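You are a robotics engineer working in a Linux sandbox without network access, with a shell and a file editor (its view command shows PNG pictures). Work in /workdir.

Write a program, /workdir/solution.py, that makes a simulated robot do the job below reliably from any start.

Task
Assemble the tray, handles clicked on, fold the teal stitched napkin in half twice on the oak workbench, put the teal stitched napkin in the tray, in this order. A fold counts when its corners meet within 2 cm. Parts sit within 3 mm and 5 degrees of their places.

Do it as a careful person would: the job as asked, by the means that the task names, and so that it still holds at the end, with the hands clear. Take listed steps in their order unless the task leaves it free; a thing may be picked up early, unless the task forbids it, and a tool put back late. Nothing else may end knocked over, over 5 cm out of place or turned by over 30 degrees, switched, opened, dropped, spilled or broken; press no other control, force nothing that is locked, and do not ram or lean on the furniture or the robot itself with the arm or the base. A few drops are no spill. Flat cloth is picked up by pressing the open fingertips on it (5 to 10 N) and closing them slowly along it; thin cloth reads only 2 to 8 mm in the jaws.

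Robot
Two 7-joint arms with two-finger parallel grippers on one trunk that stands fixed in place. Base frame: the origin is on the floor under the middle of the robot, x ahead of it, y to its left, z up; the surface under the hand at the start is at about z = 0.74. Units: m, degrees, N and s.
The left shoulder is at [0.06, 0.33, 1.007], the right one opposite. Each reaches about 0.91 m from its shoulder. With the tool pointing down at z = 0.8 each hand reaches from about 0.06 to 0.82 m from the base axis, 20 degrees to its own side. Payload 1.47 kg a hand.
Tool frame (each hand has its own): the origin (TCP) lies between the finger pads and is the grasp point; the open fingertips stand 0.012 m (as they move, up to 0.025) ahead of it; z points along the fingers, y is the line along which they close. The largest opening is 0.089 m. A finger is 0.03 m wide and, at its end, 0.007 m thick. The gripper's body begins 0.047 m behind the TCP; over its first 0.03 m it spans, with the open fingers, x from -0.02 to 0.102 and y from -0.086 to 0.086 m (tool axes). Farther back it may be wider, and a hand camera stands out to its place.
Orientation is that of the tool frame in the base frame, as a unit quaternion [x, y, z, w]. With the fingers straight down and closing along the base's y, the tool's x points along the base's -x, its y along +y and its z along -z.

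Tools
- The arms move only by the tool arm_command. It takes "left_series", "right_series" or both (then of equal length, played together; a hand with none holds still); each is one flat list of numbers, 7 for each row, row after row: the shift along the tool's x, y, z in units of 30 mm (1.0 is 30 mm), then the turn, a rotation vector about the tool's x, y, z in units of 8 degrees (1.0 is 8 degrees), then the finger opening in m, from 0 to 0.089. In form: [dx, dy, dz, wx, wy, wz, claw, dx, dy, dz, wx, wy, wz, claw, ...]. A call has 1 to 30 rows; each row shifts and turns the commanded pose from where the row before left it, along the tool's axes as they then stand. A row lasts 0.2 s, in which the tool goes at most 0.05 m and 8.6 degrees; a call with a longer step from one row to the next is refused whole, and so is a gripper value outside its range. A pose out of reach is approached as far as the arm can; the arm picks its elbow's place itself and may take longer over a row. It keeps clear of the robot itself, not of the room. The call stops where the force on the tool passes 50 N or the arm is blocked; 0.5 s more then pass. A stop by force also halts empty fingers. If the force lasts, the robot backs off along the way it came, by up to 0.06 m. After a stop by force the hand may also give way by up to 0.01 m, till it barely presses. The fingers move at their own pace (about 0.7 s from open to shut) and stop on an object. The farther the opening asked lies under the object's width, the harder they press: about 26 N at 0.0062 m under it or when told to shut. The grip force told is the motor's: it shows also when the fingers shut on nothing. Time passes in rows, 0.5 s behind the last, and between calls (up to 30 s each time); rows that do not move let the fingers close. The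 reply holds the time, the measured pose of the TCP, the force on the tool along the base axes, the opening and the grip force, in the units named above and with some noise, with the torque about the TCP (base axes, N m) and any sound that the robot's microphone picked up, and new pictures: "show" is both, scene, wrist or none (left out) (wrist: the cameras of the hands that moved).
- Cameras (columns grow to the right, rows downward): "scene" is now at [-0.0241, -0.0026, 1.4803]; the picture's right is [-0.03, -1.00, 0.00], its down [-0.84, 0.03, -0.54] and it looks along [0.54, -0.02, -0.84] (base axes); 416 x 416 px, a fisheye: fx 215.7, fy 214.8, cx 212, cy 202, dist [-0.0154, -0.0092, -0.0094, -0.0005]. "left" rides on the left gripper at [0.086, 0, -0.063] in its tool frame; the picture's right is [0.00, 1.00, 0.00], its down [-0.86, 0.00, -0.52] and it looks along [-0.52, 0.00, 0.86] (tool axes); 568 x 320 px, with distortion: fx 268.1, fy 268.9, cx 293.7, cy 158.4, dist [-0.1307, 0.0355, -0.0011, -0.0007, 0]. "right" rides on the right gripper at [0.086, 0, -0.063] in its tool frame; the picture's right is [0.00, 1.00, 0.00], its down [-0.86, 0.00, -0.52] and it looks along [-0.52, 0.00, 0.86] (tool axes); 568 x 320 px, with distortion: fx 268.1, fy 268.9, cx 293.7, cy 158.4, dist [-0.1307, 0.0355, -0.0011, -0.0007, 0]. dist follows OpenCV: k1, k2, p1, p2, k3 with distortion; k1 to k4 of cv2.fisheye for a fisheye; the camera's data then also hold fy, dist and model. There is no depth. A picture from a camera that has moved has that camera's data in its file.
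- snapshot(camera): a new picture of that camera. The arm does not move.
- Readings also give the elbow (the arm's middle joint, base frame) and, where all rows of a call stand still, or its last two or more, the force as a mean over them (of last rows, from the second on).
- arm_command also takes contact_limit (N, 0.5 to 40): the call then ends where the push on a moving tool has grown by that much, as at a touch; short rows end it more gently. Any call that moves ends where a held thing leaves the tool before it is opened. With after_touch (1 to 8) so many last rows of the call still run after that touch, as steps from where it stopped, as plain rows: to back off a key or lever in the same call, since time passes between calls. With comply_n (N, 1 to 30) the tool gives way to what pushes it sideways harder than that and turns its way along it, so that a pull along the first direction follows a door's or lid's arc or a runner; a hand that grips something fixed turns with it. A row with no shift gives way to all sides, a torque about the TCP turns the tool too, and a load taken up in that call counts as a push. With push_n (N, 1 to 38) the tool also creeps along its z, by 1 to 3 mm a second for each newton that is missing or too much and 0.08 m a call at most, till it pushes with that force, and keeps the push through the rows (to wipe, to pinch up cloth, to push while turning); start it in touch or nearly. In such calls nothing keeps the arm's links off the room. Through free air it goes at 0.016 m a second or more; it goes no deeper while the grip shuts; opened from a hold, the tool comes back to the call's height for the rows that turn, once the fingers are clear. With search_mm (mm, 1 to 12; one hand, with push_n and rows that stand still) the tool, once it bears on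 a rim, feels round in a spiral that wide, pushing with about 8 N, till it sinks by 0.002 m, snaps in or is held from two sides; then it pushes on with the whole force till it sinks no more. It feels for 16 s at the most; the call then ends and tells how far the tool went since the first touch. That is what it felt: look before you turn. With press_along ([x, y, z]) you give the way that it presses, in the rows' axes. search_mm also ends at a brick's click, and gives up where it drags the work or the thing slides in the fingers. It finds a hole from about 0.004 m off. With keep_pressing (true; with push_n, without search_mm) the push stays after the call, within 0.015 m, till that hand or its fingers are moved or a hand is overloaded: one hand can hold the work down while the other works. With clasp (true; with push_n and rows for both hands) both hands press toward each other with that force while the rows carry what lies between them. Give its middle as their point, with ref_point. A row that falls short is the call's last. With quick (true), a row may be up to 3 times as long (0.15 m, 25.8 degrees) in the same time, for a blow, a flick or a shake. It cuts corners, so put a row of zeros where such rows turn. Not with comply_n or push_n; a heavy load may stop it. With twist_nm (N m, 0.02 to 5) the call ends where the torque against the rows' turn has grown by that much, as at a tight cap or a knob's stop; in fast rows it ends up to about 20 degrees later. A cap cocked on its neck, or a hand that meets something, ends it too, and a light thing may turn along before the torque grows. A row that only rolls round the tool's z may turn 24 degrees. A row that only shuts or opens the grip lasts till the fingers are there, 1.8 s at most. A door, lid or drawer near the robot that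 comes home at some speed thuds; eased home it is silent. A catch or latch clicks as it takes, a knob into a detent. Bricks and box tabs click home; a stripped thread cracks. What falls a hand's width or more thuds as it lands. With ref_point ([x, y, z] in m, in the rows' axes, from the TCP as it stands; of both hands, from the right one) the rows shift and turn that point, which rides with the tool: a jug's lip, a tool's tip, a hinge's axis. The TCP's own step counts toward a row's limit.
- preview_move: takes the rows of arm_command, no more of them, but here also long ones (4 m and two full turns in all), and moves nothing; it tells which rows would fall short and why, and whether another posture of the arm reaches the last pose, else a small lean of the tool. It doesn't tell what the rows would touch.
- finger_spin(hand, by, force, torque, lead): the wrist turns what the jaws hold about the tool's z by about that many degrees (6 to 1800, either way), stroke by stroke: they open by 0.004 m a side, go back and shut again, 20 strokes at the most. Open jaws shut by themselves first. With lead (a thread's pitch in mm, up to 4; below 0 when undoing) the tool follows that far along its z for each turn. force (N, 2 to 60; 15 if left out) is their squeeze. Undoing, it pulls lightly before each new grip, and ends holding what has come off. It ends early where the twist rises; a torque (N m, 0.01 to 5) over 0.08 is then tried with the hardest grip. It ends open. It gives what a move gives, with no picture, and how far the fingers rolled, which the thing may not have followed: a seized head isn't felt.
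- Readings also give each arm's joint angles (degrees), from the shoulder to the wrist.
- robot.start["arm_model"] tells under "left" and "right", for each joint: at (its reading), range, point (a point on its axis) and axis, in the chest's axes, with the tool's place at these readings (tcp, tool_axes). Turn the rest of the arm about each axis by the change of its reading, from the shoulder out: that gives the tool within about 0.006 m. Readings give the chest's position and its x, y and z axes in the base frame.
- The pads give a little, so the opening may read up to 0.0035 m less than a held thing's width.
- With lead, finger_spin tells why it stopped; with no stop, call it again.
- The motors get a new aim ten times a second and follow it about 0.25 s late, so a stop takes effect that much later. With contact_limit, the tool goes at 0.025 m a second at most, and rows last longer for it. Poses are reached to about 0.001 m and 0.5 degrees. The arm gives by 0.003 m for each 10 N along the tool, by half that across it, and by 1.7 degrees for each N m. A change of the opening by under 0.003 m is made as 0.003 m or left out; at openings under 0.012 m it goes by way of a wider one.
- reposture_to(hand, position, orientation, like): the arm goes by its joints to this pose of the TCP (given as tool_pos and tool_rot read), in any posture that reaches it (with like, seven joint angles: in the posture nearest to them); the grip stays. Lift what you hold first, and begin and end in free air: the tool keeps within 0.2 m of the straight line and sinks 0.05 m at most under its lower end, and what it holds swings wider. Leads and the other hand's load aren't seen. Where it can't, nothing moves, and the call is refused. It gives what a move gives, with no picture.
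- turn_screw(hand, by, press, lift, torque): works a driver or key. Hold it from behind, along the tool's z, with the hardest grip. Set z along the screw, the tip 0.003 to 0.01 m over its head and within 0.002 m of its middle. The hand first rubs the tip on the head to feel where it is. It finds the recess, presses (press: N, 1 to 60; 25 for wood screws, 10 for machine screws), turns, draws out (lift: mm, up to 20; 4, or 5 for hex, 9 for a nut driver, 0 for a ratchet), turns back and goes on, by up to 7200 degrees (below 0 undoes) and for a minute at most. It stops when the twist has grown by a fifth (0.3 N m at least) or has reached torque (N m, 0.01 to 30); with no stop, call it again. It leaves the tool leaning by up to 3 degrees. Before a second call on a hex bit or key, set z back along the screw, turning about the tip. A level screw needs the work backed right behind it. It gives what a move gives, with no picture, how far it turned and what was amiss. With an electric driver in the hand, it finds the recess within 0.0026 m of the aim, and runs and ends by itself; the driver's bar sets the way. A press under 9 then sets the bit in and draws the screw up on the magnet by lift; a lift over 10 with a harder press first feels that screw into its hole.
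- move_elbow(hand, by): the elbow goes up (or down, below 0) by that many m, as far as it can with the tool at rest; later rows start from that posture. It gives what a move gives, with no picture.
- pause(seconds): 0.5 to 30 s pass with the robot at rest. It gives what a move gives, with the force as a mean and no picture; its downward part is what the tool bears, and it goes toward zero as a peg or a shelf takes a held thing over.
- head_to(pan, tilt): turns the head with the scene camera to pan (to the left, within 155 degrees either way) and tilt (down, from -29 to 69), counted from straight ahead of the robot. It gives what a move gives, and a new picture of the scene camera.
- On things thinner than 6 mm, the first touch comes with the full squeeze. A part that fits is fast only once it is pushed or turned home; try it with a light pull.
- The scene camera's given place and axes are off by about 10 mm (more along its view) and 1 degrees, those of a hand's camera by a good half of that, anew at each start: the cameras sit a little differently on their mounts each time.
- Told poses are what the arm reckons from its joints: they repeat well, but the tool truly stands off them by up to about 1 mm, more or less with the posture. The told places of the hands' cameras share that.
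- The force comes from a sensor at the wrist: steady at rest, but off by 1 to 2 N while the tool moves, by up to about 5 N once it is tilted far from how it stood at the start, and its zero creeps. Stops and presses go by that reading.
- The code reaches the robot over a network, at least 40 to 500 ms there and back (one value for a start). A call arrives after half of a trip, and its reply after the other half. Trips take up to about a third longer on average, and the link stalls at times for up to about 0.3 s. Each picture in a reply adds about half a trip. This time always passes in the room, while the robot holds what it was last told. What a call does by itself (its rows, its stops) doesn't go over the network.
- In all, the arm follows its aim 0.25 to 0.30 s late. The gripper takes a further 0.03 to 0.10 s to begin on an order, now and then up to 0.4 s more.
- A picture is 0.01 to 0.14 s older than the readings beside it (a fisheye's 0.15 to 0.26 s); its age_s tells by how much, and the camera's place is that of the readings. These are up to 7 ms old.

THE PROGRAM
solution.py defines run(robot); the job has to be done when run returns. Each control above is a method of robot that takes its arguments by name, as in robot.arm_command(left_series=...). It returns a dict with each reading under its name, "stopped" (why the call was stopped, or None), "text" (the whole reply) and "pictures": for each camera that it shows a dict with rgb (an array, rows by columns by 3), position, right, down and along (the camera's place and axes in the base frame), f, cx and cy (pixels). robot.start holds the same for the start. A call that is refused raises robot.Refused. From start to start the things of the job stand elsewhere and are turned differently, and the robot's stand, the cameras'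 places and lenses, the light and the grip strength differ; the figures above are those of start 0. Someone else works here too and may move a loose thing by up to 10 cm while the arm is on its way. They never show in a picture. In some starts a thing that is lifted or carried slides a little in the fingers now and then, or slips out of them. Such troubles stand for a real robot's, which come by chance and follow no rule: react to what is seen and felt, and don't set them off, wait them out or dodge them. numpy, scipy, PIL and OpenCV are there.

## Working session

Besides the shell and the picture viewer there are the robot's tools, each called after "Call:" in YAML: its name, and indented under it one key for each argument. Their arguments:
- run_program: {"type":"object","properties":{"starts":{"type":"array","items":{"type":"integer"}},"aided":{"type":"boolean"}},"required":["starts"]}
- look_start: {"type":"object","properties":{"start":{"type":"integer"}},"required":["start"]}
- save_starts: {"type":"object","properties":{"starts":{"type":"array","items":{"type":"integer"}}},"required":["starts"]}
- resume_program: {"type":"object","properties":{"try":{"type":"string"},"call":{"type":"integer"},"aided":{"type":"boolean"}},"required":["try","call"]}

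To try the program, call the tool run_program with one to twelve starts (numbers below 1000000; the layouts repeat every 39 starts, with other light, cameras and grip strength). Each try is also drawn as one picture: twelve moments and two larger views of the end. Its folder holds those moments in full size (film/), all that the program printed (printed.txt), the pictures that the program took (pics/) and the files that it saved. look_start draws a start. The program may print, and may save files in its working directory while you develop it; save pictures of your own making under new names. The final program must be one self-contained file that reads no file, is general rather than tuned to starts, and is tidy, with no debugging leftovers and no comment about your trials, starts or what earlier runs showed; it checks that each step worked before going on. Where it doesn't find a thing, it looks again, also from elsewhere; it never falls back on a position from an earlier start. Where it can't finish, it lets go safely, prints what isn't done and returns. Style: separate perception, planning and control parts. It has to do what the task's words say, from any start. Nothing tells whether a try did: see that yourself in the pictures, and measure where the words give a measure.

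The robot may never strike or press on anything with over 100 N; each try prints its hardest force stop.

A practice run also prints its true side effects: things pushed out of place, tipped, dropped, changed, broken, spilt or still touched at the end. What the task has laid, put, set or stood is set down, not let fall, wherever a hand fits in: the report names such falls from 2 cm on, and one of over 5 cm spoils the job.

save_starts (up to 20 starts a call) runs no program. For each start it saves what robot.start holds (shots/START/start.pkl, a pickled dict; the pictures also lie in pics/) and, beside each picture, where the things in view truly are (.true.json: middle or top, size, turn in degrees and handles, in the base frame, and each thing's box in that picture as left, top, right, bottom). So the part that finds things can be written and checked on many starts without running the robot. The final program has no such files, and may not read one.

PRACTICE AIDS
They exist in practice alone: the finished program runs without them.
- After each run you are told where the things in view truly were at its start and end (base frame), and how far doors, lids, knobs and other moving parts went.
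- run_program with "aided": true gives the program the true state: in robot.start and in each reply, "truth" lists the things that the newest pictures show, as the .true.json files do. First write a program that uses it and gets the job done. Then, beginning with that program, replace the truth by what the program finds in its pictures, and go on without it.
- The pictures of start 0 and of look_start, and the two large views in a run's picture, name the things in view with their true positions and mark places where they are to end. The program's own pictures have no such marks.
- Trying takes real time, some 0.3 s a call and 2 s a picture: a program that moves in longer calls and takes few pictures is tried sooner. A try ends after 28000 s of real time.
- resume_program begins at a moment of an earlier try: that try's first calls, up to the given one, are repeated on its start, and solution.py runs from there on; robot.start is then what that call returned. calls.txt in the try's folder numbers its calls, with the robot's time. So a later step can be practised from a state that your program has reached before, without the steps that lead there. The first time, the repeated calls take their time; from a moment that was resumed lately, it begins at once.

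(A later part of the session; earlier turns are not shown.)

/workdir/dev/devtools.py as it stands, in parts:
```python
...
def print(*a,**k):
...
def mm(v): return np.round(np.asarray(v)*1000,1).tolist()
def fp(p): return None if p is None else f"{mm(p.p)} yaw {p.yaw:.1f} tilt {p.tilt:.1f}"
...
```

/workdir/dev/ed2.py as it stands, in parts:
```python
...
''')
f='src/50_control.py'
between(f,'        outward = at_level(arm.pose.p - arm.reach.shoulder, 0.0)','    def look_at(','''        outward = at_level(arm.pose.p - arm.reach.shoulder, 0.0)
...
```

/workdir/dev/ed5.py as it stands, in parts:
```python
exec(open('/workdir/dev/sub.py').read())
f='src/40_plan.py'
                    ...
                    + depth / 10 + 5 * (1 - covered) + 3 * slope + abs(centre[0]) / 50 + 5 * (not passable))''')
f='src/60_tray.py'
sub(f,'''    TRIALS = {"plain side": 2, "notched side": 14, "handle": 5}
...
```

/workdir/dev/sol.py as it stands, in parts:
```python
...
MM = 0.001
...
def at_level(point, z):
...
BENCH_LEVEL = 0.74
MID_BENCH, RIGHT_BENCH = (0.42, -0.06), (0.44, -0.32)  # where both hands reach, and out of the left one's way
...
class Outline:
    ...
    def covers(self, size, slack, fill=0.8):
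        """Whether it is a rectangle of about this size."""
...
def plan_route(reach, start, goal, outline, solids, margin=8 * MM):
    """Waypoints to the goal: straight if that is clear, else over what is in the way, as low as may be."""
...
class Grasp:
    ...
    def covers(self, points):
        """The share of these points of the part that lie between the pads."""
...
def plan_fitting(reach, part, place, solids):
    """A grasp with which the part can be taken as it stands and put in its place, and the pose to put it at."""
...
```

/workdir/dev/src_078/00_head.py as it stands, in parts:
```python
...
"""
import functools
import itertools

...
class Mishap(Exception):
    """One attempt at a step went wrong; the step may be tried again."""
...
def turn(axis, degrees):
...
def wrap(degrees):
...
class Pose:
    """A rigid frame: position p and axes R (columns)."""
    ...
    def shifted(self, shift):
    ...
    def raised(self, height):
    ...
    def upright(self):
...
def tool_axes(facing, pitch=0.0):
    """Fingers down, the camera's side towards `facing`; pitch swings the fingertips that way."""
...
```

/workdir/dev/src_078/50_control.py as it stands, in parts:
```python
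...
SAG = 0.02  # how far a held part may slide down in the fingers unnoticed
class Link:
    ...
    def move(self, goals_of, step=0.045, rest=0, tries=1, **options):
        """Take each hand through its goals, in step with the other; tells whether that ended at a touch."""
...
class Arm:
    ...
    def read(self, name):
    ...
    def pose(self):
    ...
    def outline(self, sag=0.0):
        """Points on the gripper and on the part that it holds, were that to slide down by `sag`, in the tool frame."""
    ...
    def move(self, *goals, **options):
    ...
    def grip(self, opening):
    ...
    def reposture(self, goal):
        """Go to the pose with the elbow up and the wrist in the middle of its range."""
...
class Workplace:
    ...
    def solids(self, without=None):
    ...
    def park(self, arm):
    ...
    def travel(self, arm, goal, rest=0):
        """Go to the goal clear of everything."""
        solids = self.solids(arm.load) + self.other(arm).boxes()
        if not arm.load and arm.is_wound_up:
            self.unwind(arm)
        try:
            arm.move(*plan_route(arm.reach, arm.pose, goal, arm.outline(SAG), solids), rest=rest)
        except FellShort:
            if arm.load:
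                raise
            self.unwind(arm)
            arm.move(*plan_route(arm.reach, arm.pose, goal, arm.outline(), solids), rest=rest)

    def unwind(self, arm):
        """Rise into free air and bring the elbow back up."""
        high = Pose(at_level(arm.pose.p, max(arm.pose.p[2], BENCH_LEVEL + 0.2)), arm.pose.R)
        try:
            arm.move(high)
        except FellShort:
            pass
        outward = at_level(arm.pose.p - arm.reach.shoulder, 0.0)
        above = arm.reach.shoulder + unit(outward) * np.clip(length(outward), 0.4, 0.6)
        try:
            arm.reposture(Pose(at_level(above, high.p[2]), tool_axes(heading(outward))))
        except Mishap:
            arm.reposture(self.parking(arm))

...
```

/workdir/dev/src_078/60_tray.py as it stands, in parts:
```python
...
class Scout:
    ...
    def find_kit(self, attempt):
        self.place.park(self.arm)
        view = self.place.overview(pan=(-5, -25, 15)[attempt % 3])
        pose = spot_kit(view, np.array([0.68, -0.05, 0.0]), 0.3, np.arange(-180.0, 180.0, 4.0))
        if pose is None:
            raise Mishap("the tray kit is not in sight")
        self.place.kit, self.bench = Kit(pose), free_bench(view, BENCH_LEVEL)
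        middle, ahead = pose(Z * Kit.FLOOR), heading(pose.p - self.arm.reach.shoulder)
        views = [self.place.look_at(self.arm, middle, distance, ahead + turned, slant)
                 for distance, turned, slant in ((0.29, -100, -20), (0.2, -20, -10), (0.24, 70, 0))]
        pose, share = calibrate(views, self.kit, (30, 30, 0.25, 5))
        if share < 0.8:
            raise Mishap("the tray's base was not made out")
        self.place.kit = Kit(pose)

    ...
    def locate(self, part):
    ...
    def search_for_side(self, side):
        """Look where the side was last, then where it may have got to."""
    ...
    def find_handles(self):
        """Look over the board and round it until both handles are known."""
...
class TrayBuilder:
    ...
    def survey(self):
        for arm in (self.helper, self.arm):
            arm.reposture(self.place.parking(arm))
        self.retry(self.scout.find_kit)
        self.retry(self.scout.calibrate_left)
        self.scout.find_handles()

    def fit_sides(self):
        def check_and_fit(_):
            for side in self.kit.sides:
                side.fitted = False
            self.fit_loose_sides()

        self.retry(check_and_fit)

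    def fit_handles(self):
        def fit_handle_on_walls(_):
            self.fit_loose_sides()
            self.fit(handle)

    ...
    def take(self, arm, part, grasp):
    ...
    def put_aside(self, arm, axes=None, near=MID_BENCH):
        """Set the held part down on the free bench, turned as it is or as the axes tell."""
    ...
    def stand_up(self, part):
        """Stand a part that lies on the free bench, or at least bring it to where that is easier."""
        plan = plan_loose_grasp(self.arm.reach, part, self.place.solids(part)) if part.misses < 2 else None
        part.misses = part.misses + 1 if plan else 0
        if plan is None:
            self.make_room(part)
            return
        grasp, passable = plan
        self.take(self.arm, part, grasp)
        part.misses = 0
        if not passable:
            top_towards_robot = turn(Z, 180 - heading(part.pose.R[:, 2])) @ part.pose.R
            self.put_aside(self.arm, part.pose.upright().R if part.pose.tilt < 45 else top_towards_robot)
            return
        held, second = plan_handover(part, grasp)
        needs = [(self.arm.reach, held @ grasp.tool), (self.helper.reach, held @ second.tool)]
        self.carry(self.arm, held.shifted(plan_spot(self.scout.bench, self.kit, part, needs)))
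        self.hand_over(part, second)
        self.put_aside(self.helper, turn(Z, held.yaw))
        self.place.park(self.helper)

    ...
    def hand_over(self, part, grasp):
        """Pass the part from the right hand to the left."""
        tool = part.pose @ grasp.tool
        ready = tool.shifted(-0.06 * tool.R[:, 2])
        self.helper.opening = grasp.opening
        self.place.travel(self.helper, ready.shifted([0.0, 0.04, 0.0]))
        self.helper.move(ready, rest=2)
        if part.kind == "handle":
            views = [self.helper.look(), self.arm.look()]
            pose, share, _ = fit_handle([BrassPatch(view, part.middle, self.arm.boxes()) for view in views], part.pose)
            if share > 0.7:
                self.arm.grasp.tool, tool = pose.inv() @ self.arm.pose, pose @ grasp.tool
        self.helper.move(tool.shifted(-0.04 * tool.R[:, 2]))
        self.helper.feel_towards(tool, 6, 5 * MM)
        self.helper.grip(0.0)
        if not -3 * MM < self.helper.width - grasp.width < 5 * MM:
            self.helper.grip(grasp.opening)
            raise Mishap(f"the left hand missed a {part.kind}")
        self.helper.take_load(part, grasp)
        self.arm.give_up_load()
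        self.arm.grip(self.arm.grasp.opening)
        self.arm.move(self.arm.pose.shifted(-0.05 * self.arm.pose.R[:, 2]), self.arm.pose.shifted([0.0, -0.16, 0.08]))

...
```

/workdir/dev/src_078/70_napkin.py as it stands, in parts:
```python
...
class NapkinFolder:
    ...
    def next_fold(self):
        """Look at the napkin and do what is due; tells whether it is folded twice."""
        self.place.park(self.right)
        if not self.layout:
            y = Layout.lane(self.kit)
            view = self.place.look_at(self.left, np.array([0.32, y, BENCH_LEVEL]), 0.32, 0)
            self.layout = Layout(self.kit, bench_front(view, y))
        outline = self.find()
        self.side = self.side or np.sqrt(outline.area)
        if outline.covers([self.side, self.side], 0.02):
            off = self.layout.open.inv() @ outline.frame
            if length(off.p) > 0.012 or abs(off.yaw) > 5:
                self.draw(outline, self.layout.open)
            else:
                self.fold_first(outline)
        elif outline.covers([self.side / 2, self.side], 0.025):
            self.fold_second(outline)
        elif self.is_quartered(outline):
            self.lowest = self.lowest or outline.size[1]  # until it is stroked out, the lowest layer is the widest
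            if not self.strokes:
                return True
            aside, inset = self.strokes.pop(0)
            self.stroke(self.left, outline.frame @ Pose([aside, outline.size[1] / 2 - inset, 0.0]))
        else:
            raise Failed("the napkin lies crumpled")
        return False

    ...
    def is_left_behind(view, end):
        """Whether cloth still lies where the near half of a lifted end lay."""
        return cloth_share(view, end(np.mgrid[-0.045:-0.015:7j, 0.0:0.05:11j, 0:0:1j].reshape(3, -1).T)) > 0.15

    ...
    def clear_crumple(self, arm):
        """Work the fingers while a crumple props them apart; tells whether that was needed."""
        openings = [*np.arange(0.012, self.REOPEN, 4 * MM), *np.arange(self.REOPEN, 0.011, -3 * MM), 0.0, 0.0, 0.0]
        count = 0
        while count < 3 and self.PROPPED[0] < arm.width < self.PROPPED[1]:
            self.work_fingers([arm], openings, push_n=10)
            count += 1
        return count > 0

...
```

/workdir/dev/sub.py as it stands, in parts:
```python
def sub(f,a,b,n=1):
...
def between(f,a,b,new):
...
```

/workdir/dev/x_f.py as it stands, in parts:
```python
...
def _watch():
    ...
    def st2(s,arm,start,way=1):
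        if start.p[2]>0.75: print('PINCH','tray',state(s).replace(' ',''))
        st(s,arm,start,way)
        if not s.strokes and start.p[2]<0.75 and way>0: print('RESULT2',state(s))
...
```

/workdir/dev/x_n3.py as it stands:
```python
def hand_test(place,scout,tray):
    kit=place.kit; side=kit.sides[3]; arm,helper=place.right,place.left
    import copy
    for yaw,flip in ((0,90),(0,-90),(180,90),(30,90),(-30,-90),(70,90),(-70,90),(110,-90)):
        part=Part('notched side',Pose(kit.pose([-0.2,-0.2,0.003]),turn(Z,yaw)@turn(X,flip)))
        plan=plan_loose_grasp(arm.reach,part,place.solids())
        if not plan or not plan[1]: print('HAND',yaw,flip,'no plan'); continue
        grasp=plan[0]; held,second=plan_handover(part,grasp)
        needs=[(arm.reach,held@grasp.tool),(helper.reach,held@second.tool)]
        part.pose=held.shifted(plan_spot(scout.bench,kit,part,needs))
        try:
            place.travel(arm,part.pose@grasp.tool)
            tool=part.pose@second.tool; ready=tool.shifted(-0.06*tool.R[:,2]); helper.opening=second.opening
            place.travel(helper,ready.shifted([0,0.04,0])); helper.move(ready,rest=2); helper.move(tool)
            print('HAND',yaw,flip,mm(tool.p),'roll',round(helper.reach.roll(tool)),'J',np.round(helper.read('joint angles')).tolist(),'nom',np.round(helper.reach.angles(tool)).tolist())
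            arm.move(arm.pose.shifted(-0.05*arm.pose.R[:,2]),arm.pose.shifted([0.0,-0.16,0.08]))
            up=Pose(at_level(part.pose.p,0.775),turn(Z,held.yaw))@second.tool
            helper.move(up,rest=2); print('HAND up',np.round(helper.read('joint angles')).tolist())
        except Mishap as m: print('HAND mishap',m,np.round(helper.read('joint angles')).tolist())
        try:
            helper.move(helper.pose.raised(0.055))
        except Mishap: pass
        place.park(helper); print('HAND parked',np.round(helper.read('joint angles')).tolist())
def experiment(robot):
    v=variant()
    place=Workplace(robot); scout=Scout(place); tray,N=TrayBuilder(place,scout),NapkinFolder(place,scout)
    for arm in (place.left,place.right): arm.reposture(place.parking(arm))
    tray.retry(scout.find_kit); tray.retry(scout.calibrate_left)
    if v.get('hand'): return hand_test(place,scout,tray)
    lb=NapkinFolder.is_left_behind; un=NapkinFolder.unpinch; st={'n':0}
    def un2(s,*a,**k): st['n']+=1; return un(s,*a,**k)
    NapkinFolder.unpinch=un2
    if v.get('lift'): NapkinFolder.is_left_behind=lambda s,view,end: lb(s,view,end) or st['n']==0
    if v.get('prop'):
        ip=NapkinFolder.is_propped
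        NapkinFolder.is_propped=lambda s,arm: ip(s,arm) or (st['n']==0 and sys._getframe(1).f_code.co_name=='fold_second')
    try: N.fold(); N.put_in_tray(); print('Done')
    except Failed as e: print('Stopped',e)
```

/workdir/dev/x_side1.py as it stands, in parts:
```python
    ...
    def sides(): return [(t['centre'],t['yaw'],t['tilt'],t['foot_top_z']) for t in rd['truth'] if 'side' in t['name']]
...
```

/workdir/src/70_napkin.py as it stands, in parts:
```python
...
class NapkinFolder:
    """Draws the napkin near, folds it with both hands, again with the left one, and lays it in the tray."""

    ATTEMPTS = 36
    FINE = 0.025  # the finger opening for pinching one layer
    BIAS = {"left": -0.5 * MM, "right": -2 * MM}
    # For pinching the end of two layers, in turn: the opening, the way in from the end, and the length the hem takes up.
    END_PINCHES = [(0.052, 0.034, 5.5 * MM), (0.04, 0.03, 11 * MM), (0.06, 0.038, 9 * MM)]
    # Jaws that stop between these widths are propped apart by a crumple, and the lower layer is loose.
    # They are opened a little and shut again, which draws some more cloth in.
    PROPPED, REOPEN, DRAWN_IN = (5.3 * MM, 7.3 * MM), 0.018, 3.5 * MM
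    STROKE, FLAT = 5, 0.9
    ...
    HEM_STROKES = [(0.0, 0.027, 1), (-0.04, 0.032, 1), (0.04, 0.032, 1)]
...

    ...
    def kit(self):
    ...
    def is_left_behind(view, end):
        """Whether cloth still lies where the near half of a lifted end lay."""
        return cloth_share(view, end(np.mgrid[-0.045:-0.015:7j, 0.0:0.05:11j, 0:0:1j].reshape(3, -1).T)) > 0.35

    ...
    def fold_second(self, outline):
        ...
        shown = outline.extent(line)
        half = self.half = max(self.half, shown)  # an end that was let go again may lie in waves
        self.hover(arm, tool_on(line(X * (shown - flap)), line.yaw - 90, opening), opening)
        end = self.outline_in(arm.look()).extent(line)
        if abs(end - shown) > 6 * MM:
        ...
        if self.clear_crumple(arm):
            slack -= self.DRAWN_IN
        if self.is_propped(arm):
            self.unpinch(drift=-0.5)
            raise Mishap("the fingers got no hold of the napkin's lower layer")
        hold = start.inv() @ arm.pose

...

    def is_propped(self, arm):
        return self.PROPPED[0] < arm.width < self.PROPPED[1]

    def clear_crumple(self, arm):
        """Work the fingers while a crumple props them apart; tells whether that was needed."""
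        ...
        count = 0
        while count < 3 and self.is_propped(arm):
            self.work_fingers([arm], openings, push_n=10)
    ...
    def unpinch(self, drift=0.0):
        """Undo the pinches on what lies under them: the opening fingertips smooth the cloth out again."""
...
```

View /workdir/dev/v.png

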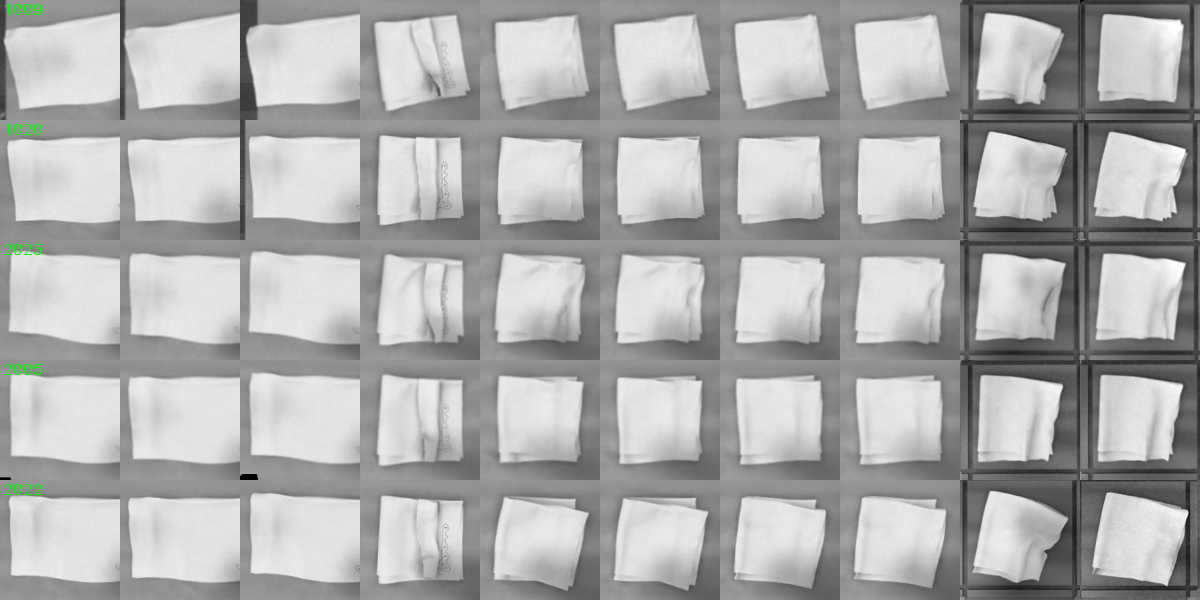

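```bash
cd /workdir && cp dev/src_078/70_napkin.py src/70_napkin.py && cat > /tmp/e2.py <<'EOF'
exec(open('/workdir/dev/sub.py').read())
f='src/70_napkin.py'
sub(f,"elif outline.covers([self.side / 2, self.side], 0.025):","elif outline.covers([self.side / 2, self.side], [0.025, 0.04]):")
sub(f,".reshape(3, -1).T)) > 0.15",".reshape(3, -1).T)) > 0.35")
sub(f,"""        half = self.half = max(self.half, shown)  # an end that was let go again may lie in waves
""","""        self.half = max(self.half, shown)
        half = (self.half + shown) / 2  # an end that was let go again may lie in waves, on either side of the pinch
""")
sub(f,"""            slack -= self.DRAWN_IN
""","""            slack -= self.DRAWN_IN
        if self.is_propped(arm):
            self.unpinch(drift=-0.5)
            raise Mishap("the fingers got no hold of the napkin's lower layer")
""")
sub(f,"while count < 3 and self.PROPPED[0] < arm.width < self.PROPPED[1]:","while count < 3 and self.is_propped(arm):")
sub(f,"    def clear_crumple(self, arm):","""    def is_propped(self, arm):
        return self.PROPPED[0] < arm.width < self.PROPPED[1]

    def clear_crumple(self, arm):""")
f='src/50_control.py'
sub(f,"""            if arm.load:
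                raise
            self.unwind(arm)
            arm.move(*plan_route(arm.reach, arm.pose, goal, arm.outline(), solids), rest=rest)""","""            self.unwind(arm)
            arm.move(*plan_route(arm.reach, arm.pose, goal, arm.outline(SAG), solids), rest=rest)""")
sub(f,"max(arm.pose.p[2], BENCH_LEVEL + 0.2)), arm.pose.R)","max(arm.pose.p[2], BENCH_LEVEL + (0.27 if arm.load else 0.2))), arm.pose.R)")
sub(f,"""        try:
            arm.move(high)
        except FellShort:
            pass
""","""        with contextlib.suppress(FellShort):
            arm.move(high)
""")
sub('src/00_head.py',"import functools\n","import contextlib\nimport functools\n")
f='src/60_tray.py'
sub(f,"""        self.place.travel(self.helper, ready.shifted([0.0, 0.04, 0.0]))
""","""        with contextlib.suppress(Mishap):
            self.helper.reposture(ready.shifted([0.0, 0.06, 0.12]))
        self.place.travel(self.helper, ready.shifted([0.0, 0.04, 0.0]))
""")
f='dev/x_n3.py'
sub(f,"            place.travel(helper,ready.shifted([0,0.04,0]));","            helper.reposture(ready.shifted([0,0.06,0.12])); place.travel(helper,ready.shifted([0,0.04,0]));")
sub(f,"((0,90),(0,-90),(180,90),(30,90),(-30,-90),(70,90),(-70,90),(110,-90))","((0,90),(0,-90))")
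sub(f,"def experiment(robot):","""    scout.find_handles()
    for side in kit.sides[2:]:
        scout.locate(side); plan=plan_fitting(arm.reach,side,side.pose.upright(),place.solids(side)); tray.take(arm,side,plan[0])
        place.unwind(arm); print('HAND unwound',mm(arm.pose.p),mm(arm.width))
        tray.put_aside(arm,turn(Z,20)@turn(X,90 if side is kit.sides[2] else -90) if False else side.pose.upright().R,RIGHT_BENCH)
        scout.locate(side)
        if side is kit.sides[3]: break
        t=side.pose@Pose([0,-0.025,0.05],tool_axes(0)); arm.grip(0.0)
        t=Pose(t.p,tool_axes(min((side.pose.yaw,side.pose.yaw+180),key=lambda f:abs(wrap(f)))))
        place.travel(arm,t.raised(0.04)); arm.move(t,t.shifted(0.05*side.pose.R[:,1]),step=0.01); arm.move(arm.pose.raised(0.06))
        scout.search_for_side(side); print('HAND lying',fp(side.pose))
        tray.stand_up(side); scout.locate(side); print('HAND stood',fp(side.pose))
        break
def experiment(robot):""")
sub('dev/x_f.py',"        st(s,arm,start,way)","        st(s,arm,start)")
EOF
python3 /tmp/e2.py; printf 'hand=1\nprop=1\nprop=1\nprop=1\nprop=1\nprop=1\nprop=1\nprop=1\nprop=1\n' > dev/queue.txt; dev/build.sh dev dev/x_f.py dev/x_n3.py
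```

```text
(no output)
```

Call:
run_program:
  starts: [2023,1009,2022,1020,1021,1027]
  aided: true

```text
start 2023: the program ran to its end; ended at 324 s after 146 calls; force stops 0; side effects: none; picture: runs/081_start2023/film.png
truly, at the start (base frame, m): notched tray side middle [0.588, -0.17, 0.767], turned 0.0 degrees; plain tray side middle [0.588, -0.216, 0.763], turned 0.0 degrees; notched tray side middle [0.588, -0.262, 0.767], turned 0.0 degrees; plain tray side middle [0.588, -0.308, 0.763], turned 0.0 degrees; brass handle middle [0.648, -0.483, 0.744], turned 136.0 degrees; brass handle middle [0.53, -0.418, 0.748], turned 174.0 degrees; teal stitched napkin middle [0.615, 0.316, 0.741], its own corners [[0.74, 0.188, 0.741], [0.745, 0.432, 0.742], [0.498, 0.439, 0.741], [0.493, 0.195, 0.743]], 100% lying open; oak workbench top [0.598, -0.34, 0.74], turned -90.0 degrees; tray top [0.588, -0.025, 0.754], turned -90.0 degrees; tray parts board middle [0.588, -0.16, 0.751], turned -90.0 degrees; napkin tray middle [0.588, -0.025, 0.75], turned -90.0 degrees
truly, at the end (base frame, m): notched tray side middle [0.588, -0.17, 0.767], turned 0.0 degrees; plain tray side middle [0.588, -0.216, 0.763], turned 0.0 degrees; notched tray side middle [0.588, -0.262, 0.767], turned 0.0 degrees; plain tray side middle [0.588, -0.308, 0.763], turned 0.0 degrees; brass handle middle [0.53, -0.418, 0.748], turned 174.0 degrees; teal stitched napkin middle [0.588, -0.022, 0.761], its own corners [[0.532, -0.019, 0.755], [0.531, -0.078, 0.765], [0.532, -0.078, 0.755], [0.531, -0.071, 0.758]], 26% lying open; oak workbench top [0.598, -0.34, 0.74], turned -90.0 degrees; tray top [0.588, -0.025, 0.754], turned -90.0 degrees; napkin tray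 middle [0.588, -0.025, 0.75], turned -90.0 degrees; tray parts board middle [0.588, -0.16, 0.751], turned -90.0 degrees

start 1009: the program ran to its end; ended at 270 s after 142 calls; force stops 0; side effects: none; picture: runs/081_start1009/film.png
truly, at the start (base frame, m): notched tray side middle [0.588, -0.17, 0.767], turned 0.0 degrees; plain tray side middle [0.588, -0.216, 0.763], turned 0.0 degrees; notched tray side middle [0.588, -0.262, 0.767], turned 0.0 degrees; plain tray side middle [0.588, -0.308, 0.763], turned 0.0 degrees; brass handle middle [0.648, -0.483, 0.744], turned 136.0 degrees; brass handle middle [0.53, -0.418, 0.748], turned 174.0 degrees; teal stitched napkin middle [0.615, 0.316, 0.741], its own corners [[0.74, 0.188, 0.741], [0.745, 0.432, 0.742], [0.498, 0.439, 0.741], [0.493, 0.195, 0.743]], 100% lying open; oak workbench top [0.598, -0.34, 0.74], turned -90.0 degrees; tray top [0.588, -0.025, 0.754], turned -90.0 degrees; tray parts board middle [0.588, -0.16, 0.751], turned -90.0 degrees; napkin tray middle [0.588, -0.025, 0.75], turned -90.0 degrees
truly, at the end (base frame, m): notched tray side middle [0.588, -0.17, 0.767], turned 0.0 degrees; plain tray side middle [0.588, -0.216, 0.763], turned 0.0 degrees; notched tray side middle [0.588, -0.262, 0.767], turned 0.0 degrees; plain tray side middle [0.588, -0.308, 0.763], turned 0.0 degrees; brass handle middle [0.53, -0.418, 0.748], turned 174.0 degrees; teal stitched napkin middle [0.592, -0.027, 0.758], its own corners [[0.539, -0.083, 0.756], [0.528, -0.079, 0.763], [0.536, -0.094, 0.755], [0.53, -0.074, 0.757]], 28% lying open; oak workbench top [0.598, -0.34, 0.74], turned -90.0 degrees; tray top [0.588, -0.025, 0.754], turned -90.0 degrees; napkin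 tray middle [0.588, -0.025, 0.75], turned -90.0 degrees; tray parts board middle [0.588, -0.16, 0.751], turned -90.0 degrees

start 2022: the program ran to its end; ended at 290 s after 137 calls; force stops 0; side effects: none; picture: runs/081_start2022/film.png
truly, at the start (base frame, m): notched tray side middle [0.638, -0.17, 0.767], turned 0.0 degrees; plain tray side middle [0.638, -0.216, 0.763], turned 0.0 degrees; notched tray side middle [0.638, -0.262, 0.767], turned 0.0 degrees; plain tray side middle [0.638, -0.308, 0.763], turned 0.0 degrees; brass handle middle [0.688, -0.238, 0.764], turned -4.0 degrees; brass handle middle [0.568, -0.393, 0.75], turned -41.0 degrees; teal stitched napkin middle [0.648, 0.294, 0.741], its own corners [[0.814, 0.229, 0.741], [0.718, 0.453, 0.742], [0.49, 0.358, 0.741], [0.586, 0.134, 0.743]], 100% lying open; oak workbench top [0.648, -0.34, 0.74], turned -90.0 degrees; tray top [0.638, -0.025, 0.754], turned -90.0 degrees; tray parts board middle [0.638, -0.16, 0.751], turned -90.0 degrees; napkin tray middle [0.638, -0.025, 0.75], turned -90.0 degrees
truly, at the end (base frame, m): notched tray side middle [0.638, -0.17, 0.767], turned 0.0 degrees; plain tray side middle [0.638, -0.216, 0.763], turned 0.0 degrees; notched tray side middle [0.638, -0.262, 0.767], turned 0.0 degrees; plain tray side middle [0.638, -0.308, 0.763], turned 0.0 degrees; brass handle middle [0.688, -0.238, 0.764], turned -4.0 degrees; brass handle middle [0.568, -0.393, 0.75], turned -41.0 degrees; teal stitched napkin middle [0.638, -0.026, 0.76], its own corners [[0.586, -0.08, 0.756], [0.579, -0.077, 0.762], [0.58, -0.085, 0.761], [0.578, -0.074, 0.758]], 26% lying open; oak workbench top [0.648, -0.34, 0.74], turned -90.0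 degrees; tray top [0.638, -0.025, 0.754], turned -90.0 degrees; napkin tray middle [0.638, -0.025, 0.75], turned -90.0 degrees; tray parts board middle [0.638, -0.16, 0.751], turned -90.0 degrees

start 1020: the program ran to its end; ended at 241 s after 107 calls; force stops 0; side effects: nt left is still touched; picture: runs/081_start1020/film.png
truly, at the start (base frame, m): notched tray side middle [0.588, -0.17, 0.767], turned 0.0 degrees; plain tray side middle [0.588, -0.216, 0.763], turned 0.0 degrees; notched tray side middle [0.588, -0.262, 0.767], turned 0.0 degrees; plain tray side middle [0.588, -0.308, 0.763], turned 0.0 degrees; brass handle middle [0.668, -0.368, 0.75], turned -106.0 degrees; brass handle middle [0.539, -0.411, 0.749], turned -173.0 degrees; teal stitched napkin middle [0.559, 0.245, 0.741], its own corners [[0.686, 0.118, 0.741], [0.688, 0.362, 0.742], [0.441, 0.367, 0.741], [0.439, 0.123, 0.743]], 100% lying open; oak workbench top [0.598, -0.34, 0.74], turned -90.0 degrees; tray top [0.588, -0.025, 0.754], turned -90.0 degrees; napkin tray middle [0.588, -0.025, 0.75], turned -90.0 degrees
truly, at the end (base frame, m): notched tray side middle [0.34, -0.054, 0.994], turned 0.0 degrees; plain tray side middle [0.588, -0.216, 0.763], turned 0.0 degrees; notched tray side middle [0.588, -0.262, 0.767], turned 0.0 degrees; plain tray side middle [0.588, -0.308, 0.763], turned 0.0 degrees; teal stitched napkin middle [0.559, 0.245, 0.741], its own corners [[0.686, 0.118, 0.741], [0.688, 0.362, 0.742], [0.441, 0.367, 0.741], [0.439, 0.123, 0.743]], 100% lying open; oak workbench top [0.598, -0.34, 0.74], turned -90.0 degrees; tray top [0.588, -0.025, 0.754], turned -90.0 degrees; tray parts board middle [0.588, -0.16,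 0.751], turned -90.0 degrees; napkin tray middle [0.588, -0.025, 0.75], turned -90.0 degrees

start 1021: the program ran to its end; ended at 288 s after 138 calls; force stops 0; side effects: none; picture: runs/081_start1021/film.png
truly, at the start (base frame, m): notched tray side middle [0.588, -0.22, 0.767], turned 0.0 degrees; plain tray side middle [0.588, -0.266, 0.763], turned 0.0 degrees; notched tray side middle [0.588, -0.312, 0.767], turned 0.0 degrees; plain tray side middle [0.588, -0.358, 0.763], turned 0.0 degrees; brass handle middle [0.609, -0.177, 0.757], turned -108.0 degrees; brass handle middle [0.479, -0.405, 0.75], turned -11.0 degrees; teal stitched napkin middle [0.559, 0.209, 0.741], its own corners [[0.667, 0.066, 0.741], [0.703, 0.308, 0.742], [0.459, 0.346, 0.741], [0.424, 0.104, 0.743]], 100% lying open; oak workbench top [0.598, -0.39, 0.74], turned -90.0 degrees; tray top [0.588, -0.075, 0.754], turned -90.0 degrees; napkin tray middle [0.588, -0.075, 0.75], turned -90.0 degrees
truly, at the end (base frame, m): notched tray side middle [0.588, -0.22, 0.767], turned 0.0 degrees; plain tray side middle [0.588, -0.266, 0.763], turned 0.0 degrees; notched tray side middle [0.588, -0.312, 0.767], turned 0.0 degrees; plain tray side middle [0.588, -0.358, 0.763], turned 0.0 degrees; brass handle middle [0.609, -0.177, 0.757], turned -108.0 degrees; brass handle middle [0.479, -0.405, 0.75], turned -11.0 degrees; teal stitched napkin middle [0.588, -0.069, 0.758], its own corners [[0.537, -0.122, 0.756], [0.523, -0.117, 0.758], [0.528, -0.133, 0.757], [0.522, -0.112, 0.755]], 28% lying open; oak workbench top [0.598, -0.39, 0.74], turned -90.0 degrees; tray top [0.588, -0.075, 0.754], turned -90.0 degrees; napkin tray middle [0.588,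 -0.075, 0.75], turned -90.0 degrees; tray parts board middle [0.588, -0.21, 0.751], turned -90.0 degrees; reel stand leaflet middle [0.856, 0.73, 1.133], turned -90.0 degrees

start 1027: the program ran to its end; ended at 282 s after 137 calls; force stops 0; side effects: none; picture: runs/081_start1027/film.png
truly, at the start (base frame, m): notched tray side middle [0.588, -0.22, 0.767], turned 0.0 degrees; plain tray side middle [0.588, -0.266, 0.763], turned 0.0 degrees; notched tray side middle [0.588, -0.312, 0.767], turned 0.0 degrees; plain tray side middle [0.588, -0.358, 0.763], turned 0.0 degrees; brass handle middle [0.758, -0.283, 0.744], turned -58.0 degrees; brass handle middle [0.502, -0.395, 0.75], turned -167.0 degrees; teal stitched napkin middle [0.577, 0.235, 0.741], its own corners [[0.739, 0.159, 0.741], [0.658, 0.389, 0.742], [0.424, 0.31, 0.741], [0.505, 0.079, 0.743]], 100% lying open; oak workbench top [0.598, -0.39, 0.74], turned -90.0 degrees; tray top [0.588, -0.075, 0.754], turned -90.0 degrees; tray parts board middle [0.588, -0.21, 0.751], turned -90.0 degrees; napkin tray middle [0.588, -0.075, 0.75], turned -90.0 degrees
truly, at the end (base frame, m): notched tray side middle [0.588, -0.22, 0.767], turned 0.0 degrees; plain tray side middle [0.588, -0.266, 0.763], turned 0.0 degrees; notched tray side middle [0.588, -0.312, 0.767], turned 0.0 degrees; plain tray side middle [0.588, -0.358, 0.763], turned 0.0 degrees; brass handle middle [0.758, -0.283, 0.744], turned -58.0 degrees; brass handle middle [0.502, -0.395, 0.75], turned -167.0 degrees; teal stitched napkin middle [0.589, -0.071, 0.76], its own corners [[0.536, -0.126, 0.755], [0.527, -0.117, 0.757], [0.524, -0.126, 0.755], [0.523, -0.114, 0.755]], 27% lying open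; oak workbench top [0.598, -0.39, 0.74], turned -90.0 degrees; tray top [0.588, -0.075, 0.754], turned -90.0 degrees; napkin tray middle [0.588, -0.075, 0.75], turned -90.0 degrees; tray parts board middle [0.588, -0.21, 0.751], turned -90.0 degrees; reel stand leaflet middle [0.856, 0.73, 1.133], turned -90.0 degrees
```

```bash
cd /workdir; dev/fin.sh 081; grep -ah "HAND\|CRASH\|RESULT2" runs/081_*/log.txt; grep -a -A8 CRASH runs/081_*/log.txt | cut -c1-200
```

```text
1009: w4.3 [65]the fingers got no hold of the napkin's lower layer. w2.9 2.9/0.00 B22 a0.01 a0.96 T21 [[-6,-1,7],[2,-16,-1],[5,-5,0],[-4,5,1]] z31 at [4,-1] w [6.5] m [5,17,6,-4] a0.96 DONE
1020: [27]{'left hand out of reach,approached  [28]{'left hand out of reach,approached  [29]{'left hand out of reach,approached  [30]{'left hand out of reach,approached  [38]{'left hand out of reach,approached  [39]{'left hand out of reach,approached  [80]fs0.72 [81]{'right hand out of reach,approached [83]{'right hand out of reach,approached [84]{'right hand out of reach,approached [87]{'right hand out of reach,approached [90]fs0.75 [103]{'left hand out of reach,approached  [104]{'left hand out of reach,approached  [107]CRASH Traceback (most recent call last):
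1021: w3.6 [61]the fingers got no hold of the napkin's lower layer. w4.8 3.2/0.00 B23 a0.01 a0.94 T22 [[-7,0,2],[-2,-16,1],[7,-5,0],[-8,5,-1]] z31 at [2,6] w [7.2] m [1,15,4,-7] a0.94 DONE
1027: w2.5 [59]the fingers got no hold of the napkin's lower layer. w6.1 w2.9 2.9/0.00 B15 a0.01 a0.93 T18 [[-3,3,2],[-6,-6,0],[6,-6,0],[-7,6,0]] z34 at [1,5] w [8.6] m [-2,10,6,-4] a0.93 DONE
2022: w6.7 w5.9 w6.3 w6.7 [60]the fingers got no hold of the napkin's lower layer. w3.0 3.0/0.00 B10 a0.01 a0.94 T12 [[-3,0,5],[-2,-8,4],[4,-3,-1],[-4,3,1]] z34 at [1,-2] w [6.7] m [8,16,10,6] a0.94 DONE
2023: w5.2 [68]the fingers got no hold of the napkin's lower layer. w6.5 w2.9 2.9/0.00 B15 a0.01 a0.91 T60 [[-1,-33,9],[0,-33,-1],[0,26,-1],[-1,-26,2]] z35 at [-1,4] w [7.5] m [15,21,9,6] a0.90 DONE
[104 203] RESULT2 22 [[-6, -4, 3], [2, -16, -1], [6, -5, -1], [-5, 5, 1]] z16
[25 69] HAND 0 90 [410.0, -300.6, 825.9] roll 52 J [54.0, 43.0, 7.0, 91.0, 83.0, 20.0, -18.0] nom [59.0, 43.0, 0.0, 92.0, 88.0, 23.0, -19.0]
[28 75] HAND mishap the arm fell short of a pose [66.0, 75.0, -24.0, 26.0, 26.0, 77.0, 56.0]
[31 83] HAND parked [68.0, -26.0, -82.0, 115.0, -27.0, 71.0, -4.0]
[36 98] HAND 0 -90 [270.0, -30.6, 825.9] roll -141 J [43.0, -2.0, 8.0, 154.0, 116.0, 32.0, 124.0] nom [52.0, -2.0, 0.0, 154.0, 116.0, 31.0, 123.0]
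[39 106] HAND mishap the arm fell short of a pose [175.0, -64.0, -90.0, 126.0, 102.0, -60.0, 121.0]
[43 117] HAND parked [22.0, -4.0, -45.0, 118.0, -2.0, 65.0, -22.0]
[62 151] HAND unwound [587.8, -169.9, 1010.0] 6.1
[90 203] HAND lying [342.6, -323.8, 743.7] yaw 16.6 tilt 90.0
[107 240] CRASH Traceback (most recent call last):
    tray.stand_up(side); scout.locate(side); print('HAND stood',fp(side.pose))
[100 213] RESULT2 23 [[-5, -3, 4], [0, -17, -1], [8, -6, -1], [-7, 5, 0]] z17
[99 207] RESULT2 15 [[-2, 3, 5], [-3, -9, -1], [6, -5, -1], [-5, 5, 0]] z13
[99 221] RESULT2 10 [[-1, 0, 4], [1, -8, 1], [3, -2, -1], [-3, 2, 1]] z14
[108 240] RESULT2 15 [[5, -7, 4], [1, -13, -1], [2, -2, -1], [-2, 2, 0]] z15
runs/081_start1020/log.txt:[107 240] CRASH Traceback (most recent call last):
runs/081_start1020/log.txt-  File "solution.py", line 2515, in run
runs/081_start1020/log.txt-    try: (globals().get('experiment') or _run)(Recorder(robot))
runs/081_start1020/log.txt-         ~~~~~~~~~~~~~~~~~~~~~~~~~~~~~~~~~~~~~^^^^^^^^^^^^^^^^^
runs/081_start1020/log.txt-  File "solution.py", line 2618, in experiment
runs/081_start1020/log.txt-    if v.get('hand'): return hand_test(place,scout,tray)
runs/081_start1020/log.txt-                             ~~~~~~~~~^^^^^^^^^^^^^^^^^^
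runs/081_start1020/log.txt-  File "solution.py", line 2611, in hand_test
runs/081_start1020/log.txt-    tray.stand_up(side); scout.locate(side); print('HAND stood',fp(side.pose))
```

```bash
cd /workdir && grep -a "^\[\(3[6-9]\|9[0-9]\|10[0-9]\) " runs/081_start1020/log.txt | cut -c1-330; tail -12 runs/081_start1020/log.txt | cut -c1-200; python3 - <<'EOF'
import cv2,numpy as np,glob
rows=[]
for s in (1009,1021,2023):
    im=cv2.imread(f'/workdir/runs/081_start{s}/seq1.png'); r=np.zeros((120,1200,3),np.uint8); r[:,:im.shape[1]]=im; cv2.putText(r,str(s),(2,14),0,0.5,(0,255,0),1); rows.append(r)
fs=sorted(glob.glob('/workdir/runs/081_start2023/pics/*.png')); fs=[f for f in fs if 'scene' not in f]
print([f[-13:] for f in fs[-10:]])
ims=[cv2.resize(cv2.imread(f),(400,225)) for f in fs[-8:-2]]
cv2.imwrite('/workdir/dev/v.png',np.vstack(rows+[np.hstack(ims[:3]),np.hstack(ims[3:])]))
EOF
```

```text
[36 98]   . arm_c  l[270.8,-30.4,825.7] F[-0.1,-0.4,0.0] w25.5 J[43,-2,8,154,116,32,124] 
[36 98] HAND 0 -90 [270.0, -30.6, 825.9] roll -141 J [43.0, -2.0, 8.0, 154.0, 116.0, 32.0, 124.0] nom [52.0, -2.0, 0.0, 154.0, 116.0, 31.0, 123.0]
[37 101]   . arm_c  r[339.0,-221.1,909.1] F[0.4,0.1,-1.1] w88.9 J[10,-30,-15,160,40,58,-28] 
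[38 104]   . arm_c  l[271.0,-46.2,817.7] F[-0.3,-0.1,-0.3] w25.5 J[175,-64,-90,126,102,-60,121] 
[38 104] ODD {'left hand out of reach, approached as far as the arm can': 'row 5 (row 5: joint 1 at its end (1 is at the shoulder); short by 0.004 m and 4.0 degrees)'} {}
[39 106]   . arm_c  l[271.3,-47.4,818.6] F[-0.4,0.0,-0.4] w25.5 J[175,-64,-90,126,102,-60,121] 
[39 106] ODD {'left hand out of reach, approached as far as the arm can': 'row 1 (row 1: joint 1 at its end (1 is at the shoulder); short by 0.005 m and 6.0 degrees)'} {}
[39 106] HAND mishap the arm fell short of a pose [175.0, -64.0, -90.0, 126.0, 102.0, -60.0, 121.0]
[90 203] < find_side score 0.75 [342.6, -323.8, 743.7] yaw 16.6 tilt 90.0 err [-0.4, 0.3, 0.7] true yaw 17.0 tilt 90 (0.5s)
[90 203] HAND lying [342.6, -323.8, 743.7] yaw 16.6 tilt 90.0
[90 203] < plan_loose_grasp True w 34.0 op 54.0 tip [-0.0, 1.5, 17.0] z [-0.  1.  0.] roll 12 (0.5s)
[91 206]   . arm_c  r[337.5,-307.4,801.7] F[-0.1,-0.3,-0.1] w54.0 J[81,-96,-80,159,-83,100,44] 
[92 209]   . arm_c {'contact_limit': 6} r[337.9,-307.4,766.3] F[-0.7,-0.6,-0.4] w54.0 J[80,-96,-89,160,-91,96,43] 
[93 210]   . arm_c  r[337.9,-307.3,766.5] F[0.1,-0.3,-0.4] w33.8 J[80,-96,-88,160,-91,96,42] 
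[93 210] < plan_spot [340.0, -60.0, 740.7] (0.0s)
[94 214]   . arm_c  r[340.4,-61.9,828.1] F[0.5,0.2,-1.7] w33.8 J[104,-97,-98,155,-92,54,77] 
[95 220]   . repos {'hand': 'left', 'position': [0.2707008801500737, 0.07569714037423217, 0.9828585417916325]} l[270.7,75.6,983.5] F[-0.9,-0.3,-0.1] w25.5 J[28,-49,0,166,59,52,173] 
[96 222]   . arm_c  l[271.4,56.5,861.8] F[-1.0,-0.2,-0.2] w25.5 J[37,-23,0,168,92,37,138] 
[97 223]   . arm_c  l[270.3,14.5,863.4] F[-0.7,-0.1,-0.5] w25.5 J[41,-16,5,162,101,34,136] 
[98 224]   . arm_c  l[270.8,0.9,849.2] F[-0.7,-0.4,-0.7] w25.5 J[41,-11,6,160,107,34,130] 
[99 227]   . arm_c {'contact_limit': 6} l[270.5,-30.3,824.4] F[-0.6,-0.1,0.0] w25.5 J[42,-1,9,154,116,33,123] 
[100 228]   . arm_c  l[270.5,-29.9,824.1] F[-0.6,0.4,-0.2] w6.1 J[42,-1,8,154,116,33,123] 
[101 230]   . arm_c  r[340.4,-61.5,828.4] F[0.6,-0.2,-1.4] w54.0 J[104,-97,-98,155,-91,54,77] 
[102 232]   . arm_c  r[340.8,-222.2,907.5] F[0.9,0.3,-1.3] w54.0 J[70,-96,-78,158,-54,70,46] 
[102 232] < plan_spot [340.0, -60.0, 740.7] (0.9s)
[103 237]   . arm_c  l[270.4,-48.4,811.5] F[0.1,0.2,0.3] w6.1 J[176,-59,-93,126,104,-54,121] 
[103 237] ODD {'left hand out of reach, approached as far as the arm can': 'row 5 (row 5: joint 1 at its end (1 is at the shoulder); short by 0.003 m and 5.0 degrees)'} {}
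[104 238]   . arm_c  l[271.5,-48.7,812.4] F[0.0,0.7,0.2] w6.1 J[176,-66,-90,126,100,-60,123] 
[104 238] ODD {'left hand out of reach, approached as far as the arm can': 'row 1 (row 1: joint 1 at its end (1 is at the shoulder); short by 0.004 m and 6.0 degrees)'} {}
[105 240]   . arm_c  l[269.9,-48.4,1010.2] F[-0.1,0.3,-0.5] w6.1 J[173,-50,-75,105,128,-74,104] 
[106 240] REFUSED reposture_to it found no way there; nothing moved
[107 240] REFUSED reposture_to it found no way there; nothing moved
[107 240] CRASH Traceback (most recent call last):
[107 240] END
    arm.reposture(self.parking(arm))
    ~~~~~~~~~~~~~^^^^^^^^^^^^^^^^^^^
  File "solution.py", line 1482, in reposture
    self.link.call("reposture_to", hand=self.hand, position=goal.p.tolist(),
    ~~~~~~~~~~~~~~^^^^^^^^^^^^^^^^^^^^^^^^^^^^^^^^^^^^^^^^^^^^^^^^^^^^^^^^^^
                   orientation=Rotation.from_matrix(goal.R).as_quat().tolist(), like=like.tolist())
                   ^^^^^^^^^^^^^^^^^^^^^^^^^^^^^^^^^^^^^^^^^^^^^^^^^^^^^^^^^^^^^^^^^^^^^^^^^^^^^^^^
  File "solution.py", line 1350, in call
    raise Mishap(f"{control} was refused: {refusal}") from None
<run_path>.Mishap: reposture_to was refused: it found no way there; nothing moved

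[107 240] END
['141_right.png', '144_right.png', '146_right.png', '/149_left.png', '153_right.png', '160_right.png', '169_right.png', '173_right.png', '175_right.png', '177_right.png']
```

View /workdir/dev/v.png

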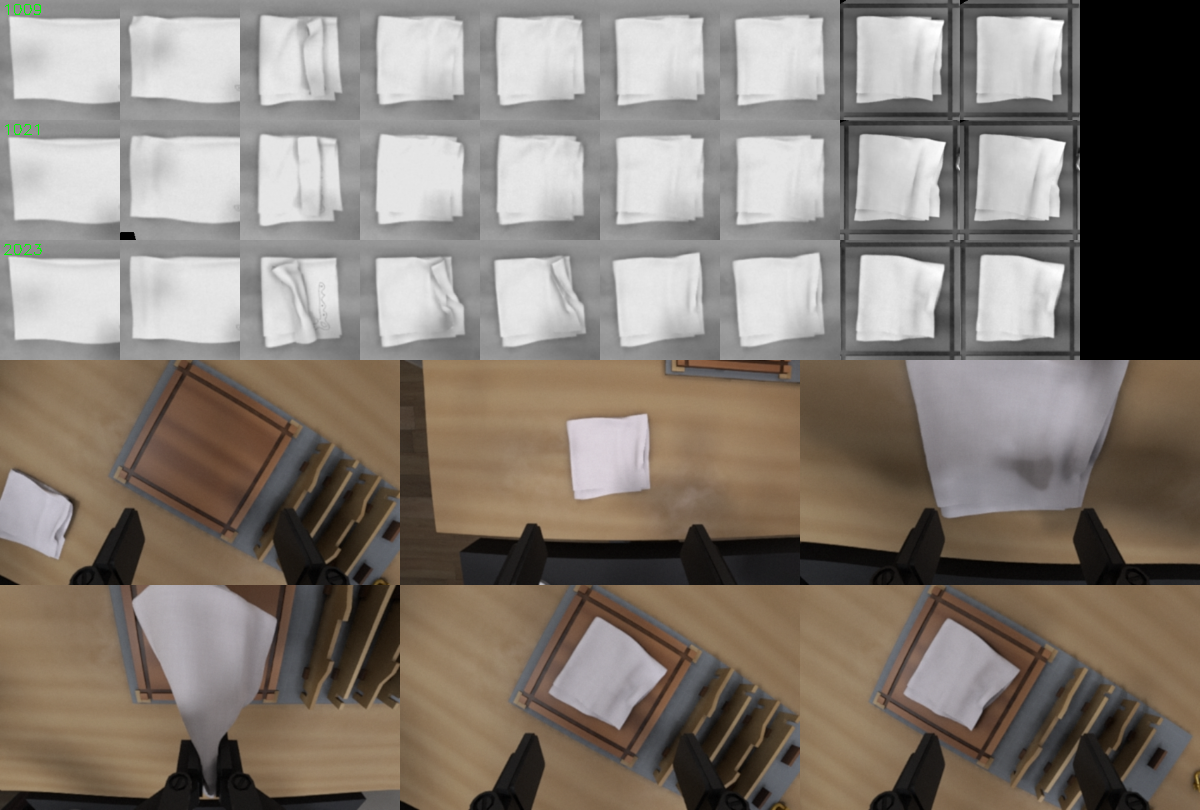

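```bash
cd /workdir && cat > /tmp/e3.py <<'EOF'
exec(open('/workdir/dev/sub.py').read())
sub('src/70_napkin.py',"(0.04, 0.03, 11 * MM)","(0.04, 0.03, 16 * MM)")
f='src/60_tray.py'
sub(f,"""        self.put_aside(self.helper, turn(Z, held.yaw))
""","""        self.place.park(self.arm)
        self.helper.move(self.helper.pose.shifted([0.1, 0.05, 0.1]))  # close to the trunk the arm has no room to turn
        self.put_aside(self.helper, turn(Z, 0 if second.tool.R[0, 0] > 0 else 180))
""")
f='src/50_control.py'
between(f,'        """Rise into free air and bring the elbow back up."""',"        outward = at_level",'''        """Rise into free air, away from the trunk, and bring the elbow back up."""
        high = Pose(at_level(arm.pose.p, max(arm.pose.p[2], BENCH_LEVEL + (0.27 if arm.load else 0.2))), arm.pose.R)
        with contextlib.suppress(FellShort):
            arm.move(high, high.shifted(X * max(0.38 - high.p[0], 0.0)))
''')
f='dev/x_n3.py'
sub(f,"for yaw,flip in ((0,90),(0,-90)):","for yaw,flip in ():")
sub(f,"        place.unwind(arm); print('HAND unwound',mm(arm.pose.p),mm(arm.width))\n","")
sub(f,"t=side.pose@Pose([0,-0.025,0.05],tool_axes(0))","t=side.pose@Pose([0,-0.025*WAY[0],0.05],tool_axes(0))")
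sub(f,"t.shifted(0.05*side.pose.R[:,1])","t.shifted(0.05*WAY[0]*side.pose.R[:,1])")
sub(f,"def hand_test","WAY=[1]\ndef hand_test")
sub(f,"    if v.get('hand'): return","    WAY[0]=v.get('hand')\n    if v.get('hand'): return")
EOF
python3 /tmp/e3.py; printf 'hand=1\nhand=-1\nhand=1\n' > dev/queue.txt; dev/build.sh dev dev/x_f.py dev/x_n3.py; grep -n "def unwind" -A14 src/50_control.py
```

```text
190:    def unwind(self, arm):
191-        """Rise into free air, away from the trunk, and bring the elbow back up."""
192-        high = Pose(at_level(arm.pose.p, max(arm.pose.p[2], BENCH_LEVEL + (0.27 if arm.load else 0.2))), arm.pose.R)
193-        with contextlib.suppress(FellShort):
194-            arm.move(high, high.shifted(X * max(0.38 - high.p[0], 0.0)))
195-        outward = at_level(arm.pose.p - arm.reach.shoulder, 0.0)
196-        above = arm.reach.shoulder + unit(outward) * np.clip(length(outward), 0.4, 0.6)
197-        try:
198-            arm.reposture(Pose(at_level(above, high.p[2]), tool_axes(heading(outward))))
199-        except Mishap:
200-            arm.reposture(self.parking(arm))
201-
202-    def look_at(self, arm, target, distance, facing=None, slant=0.0, aside=0.0):
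203-        facing = heading(target - arm.reach.shoulder) if facing is None else facing
204-        arm.opening = arm.opening if arm.load else WIDE_OPEN
```

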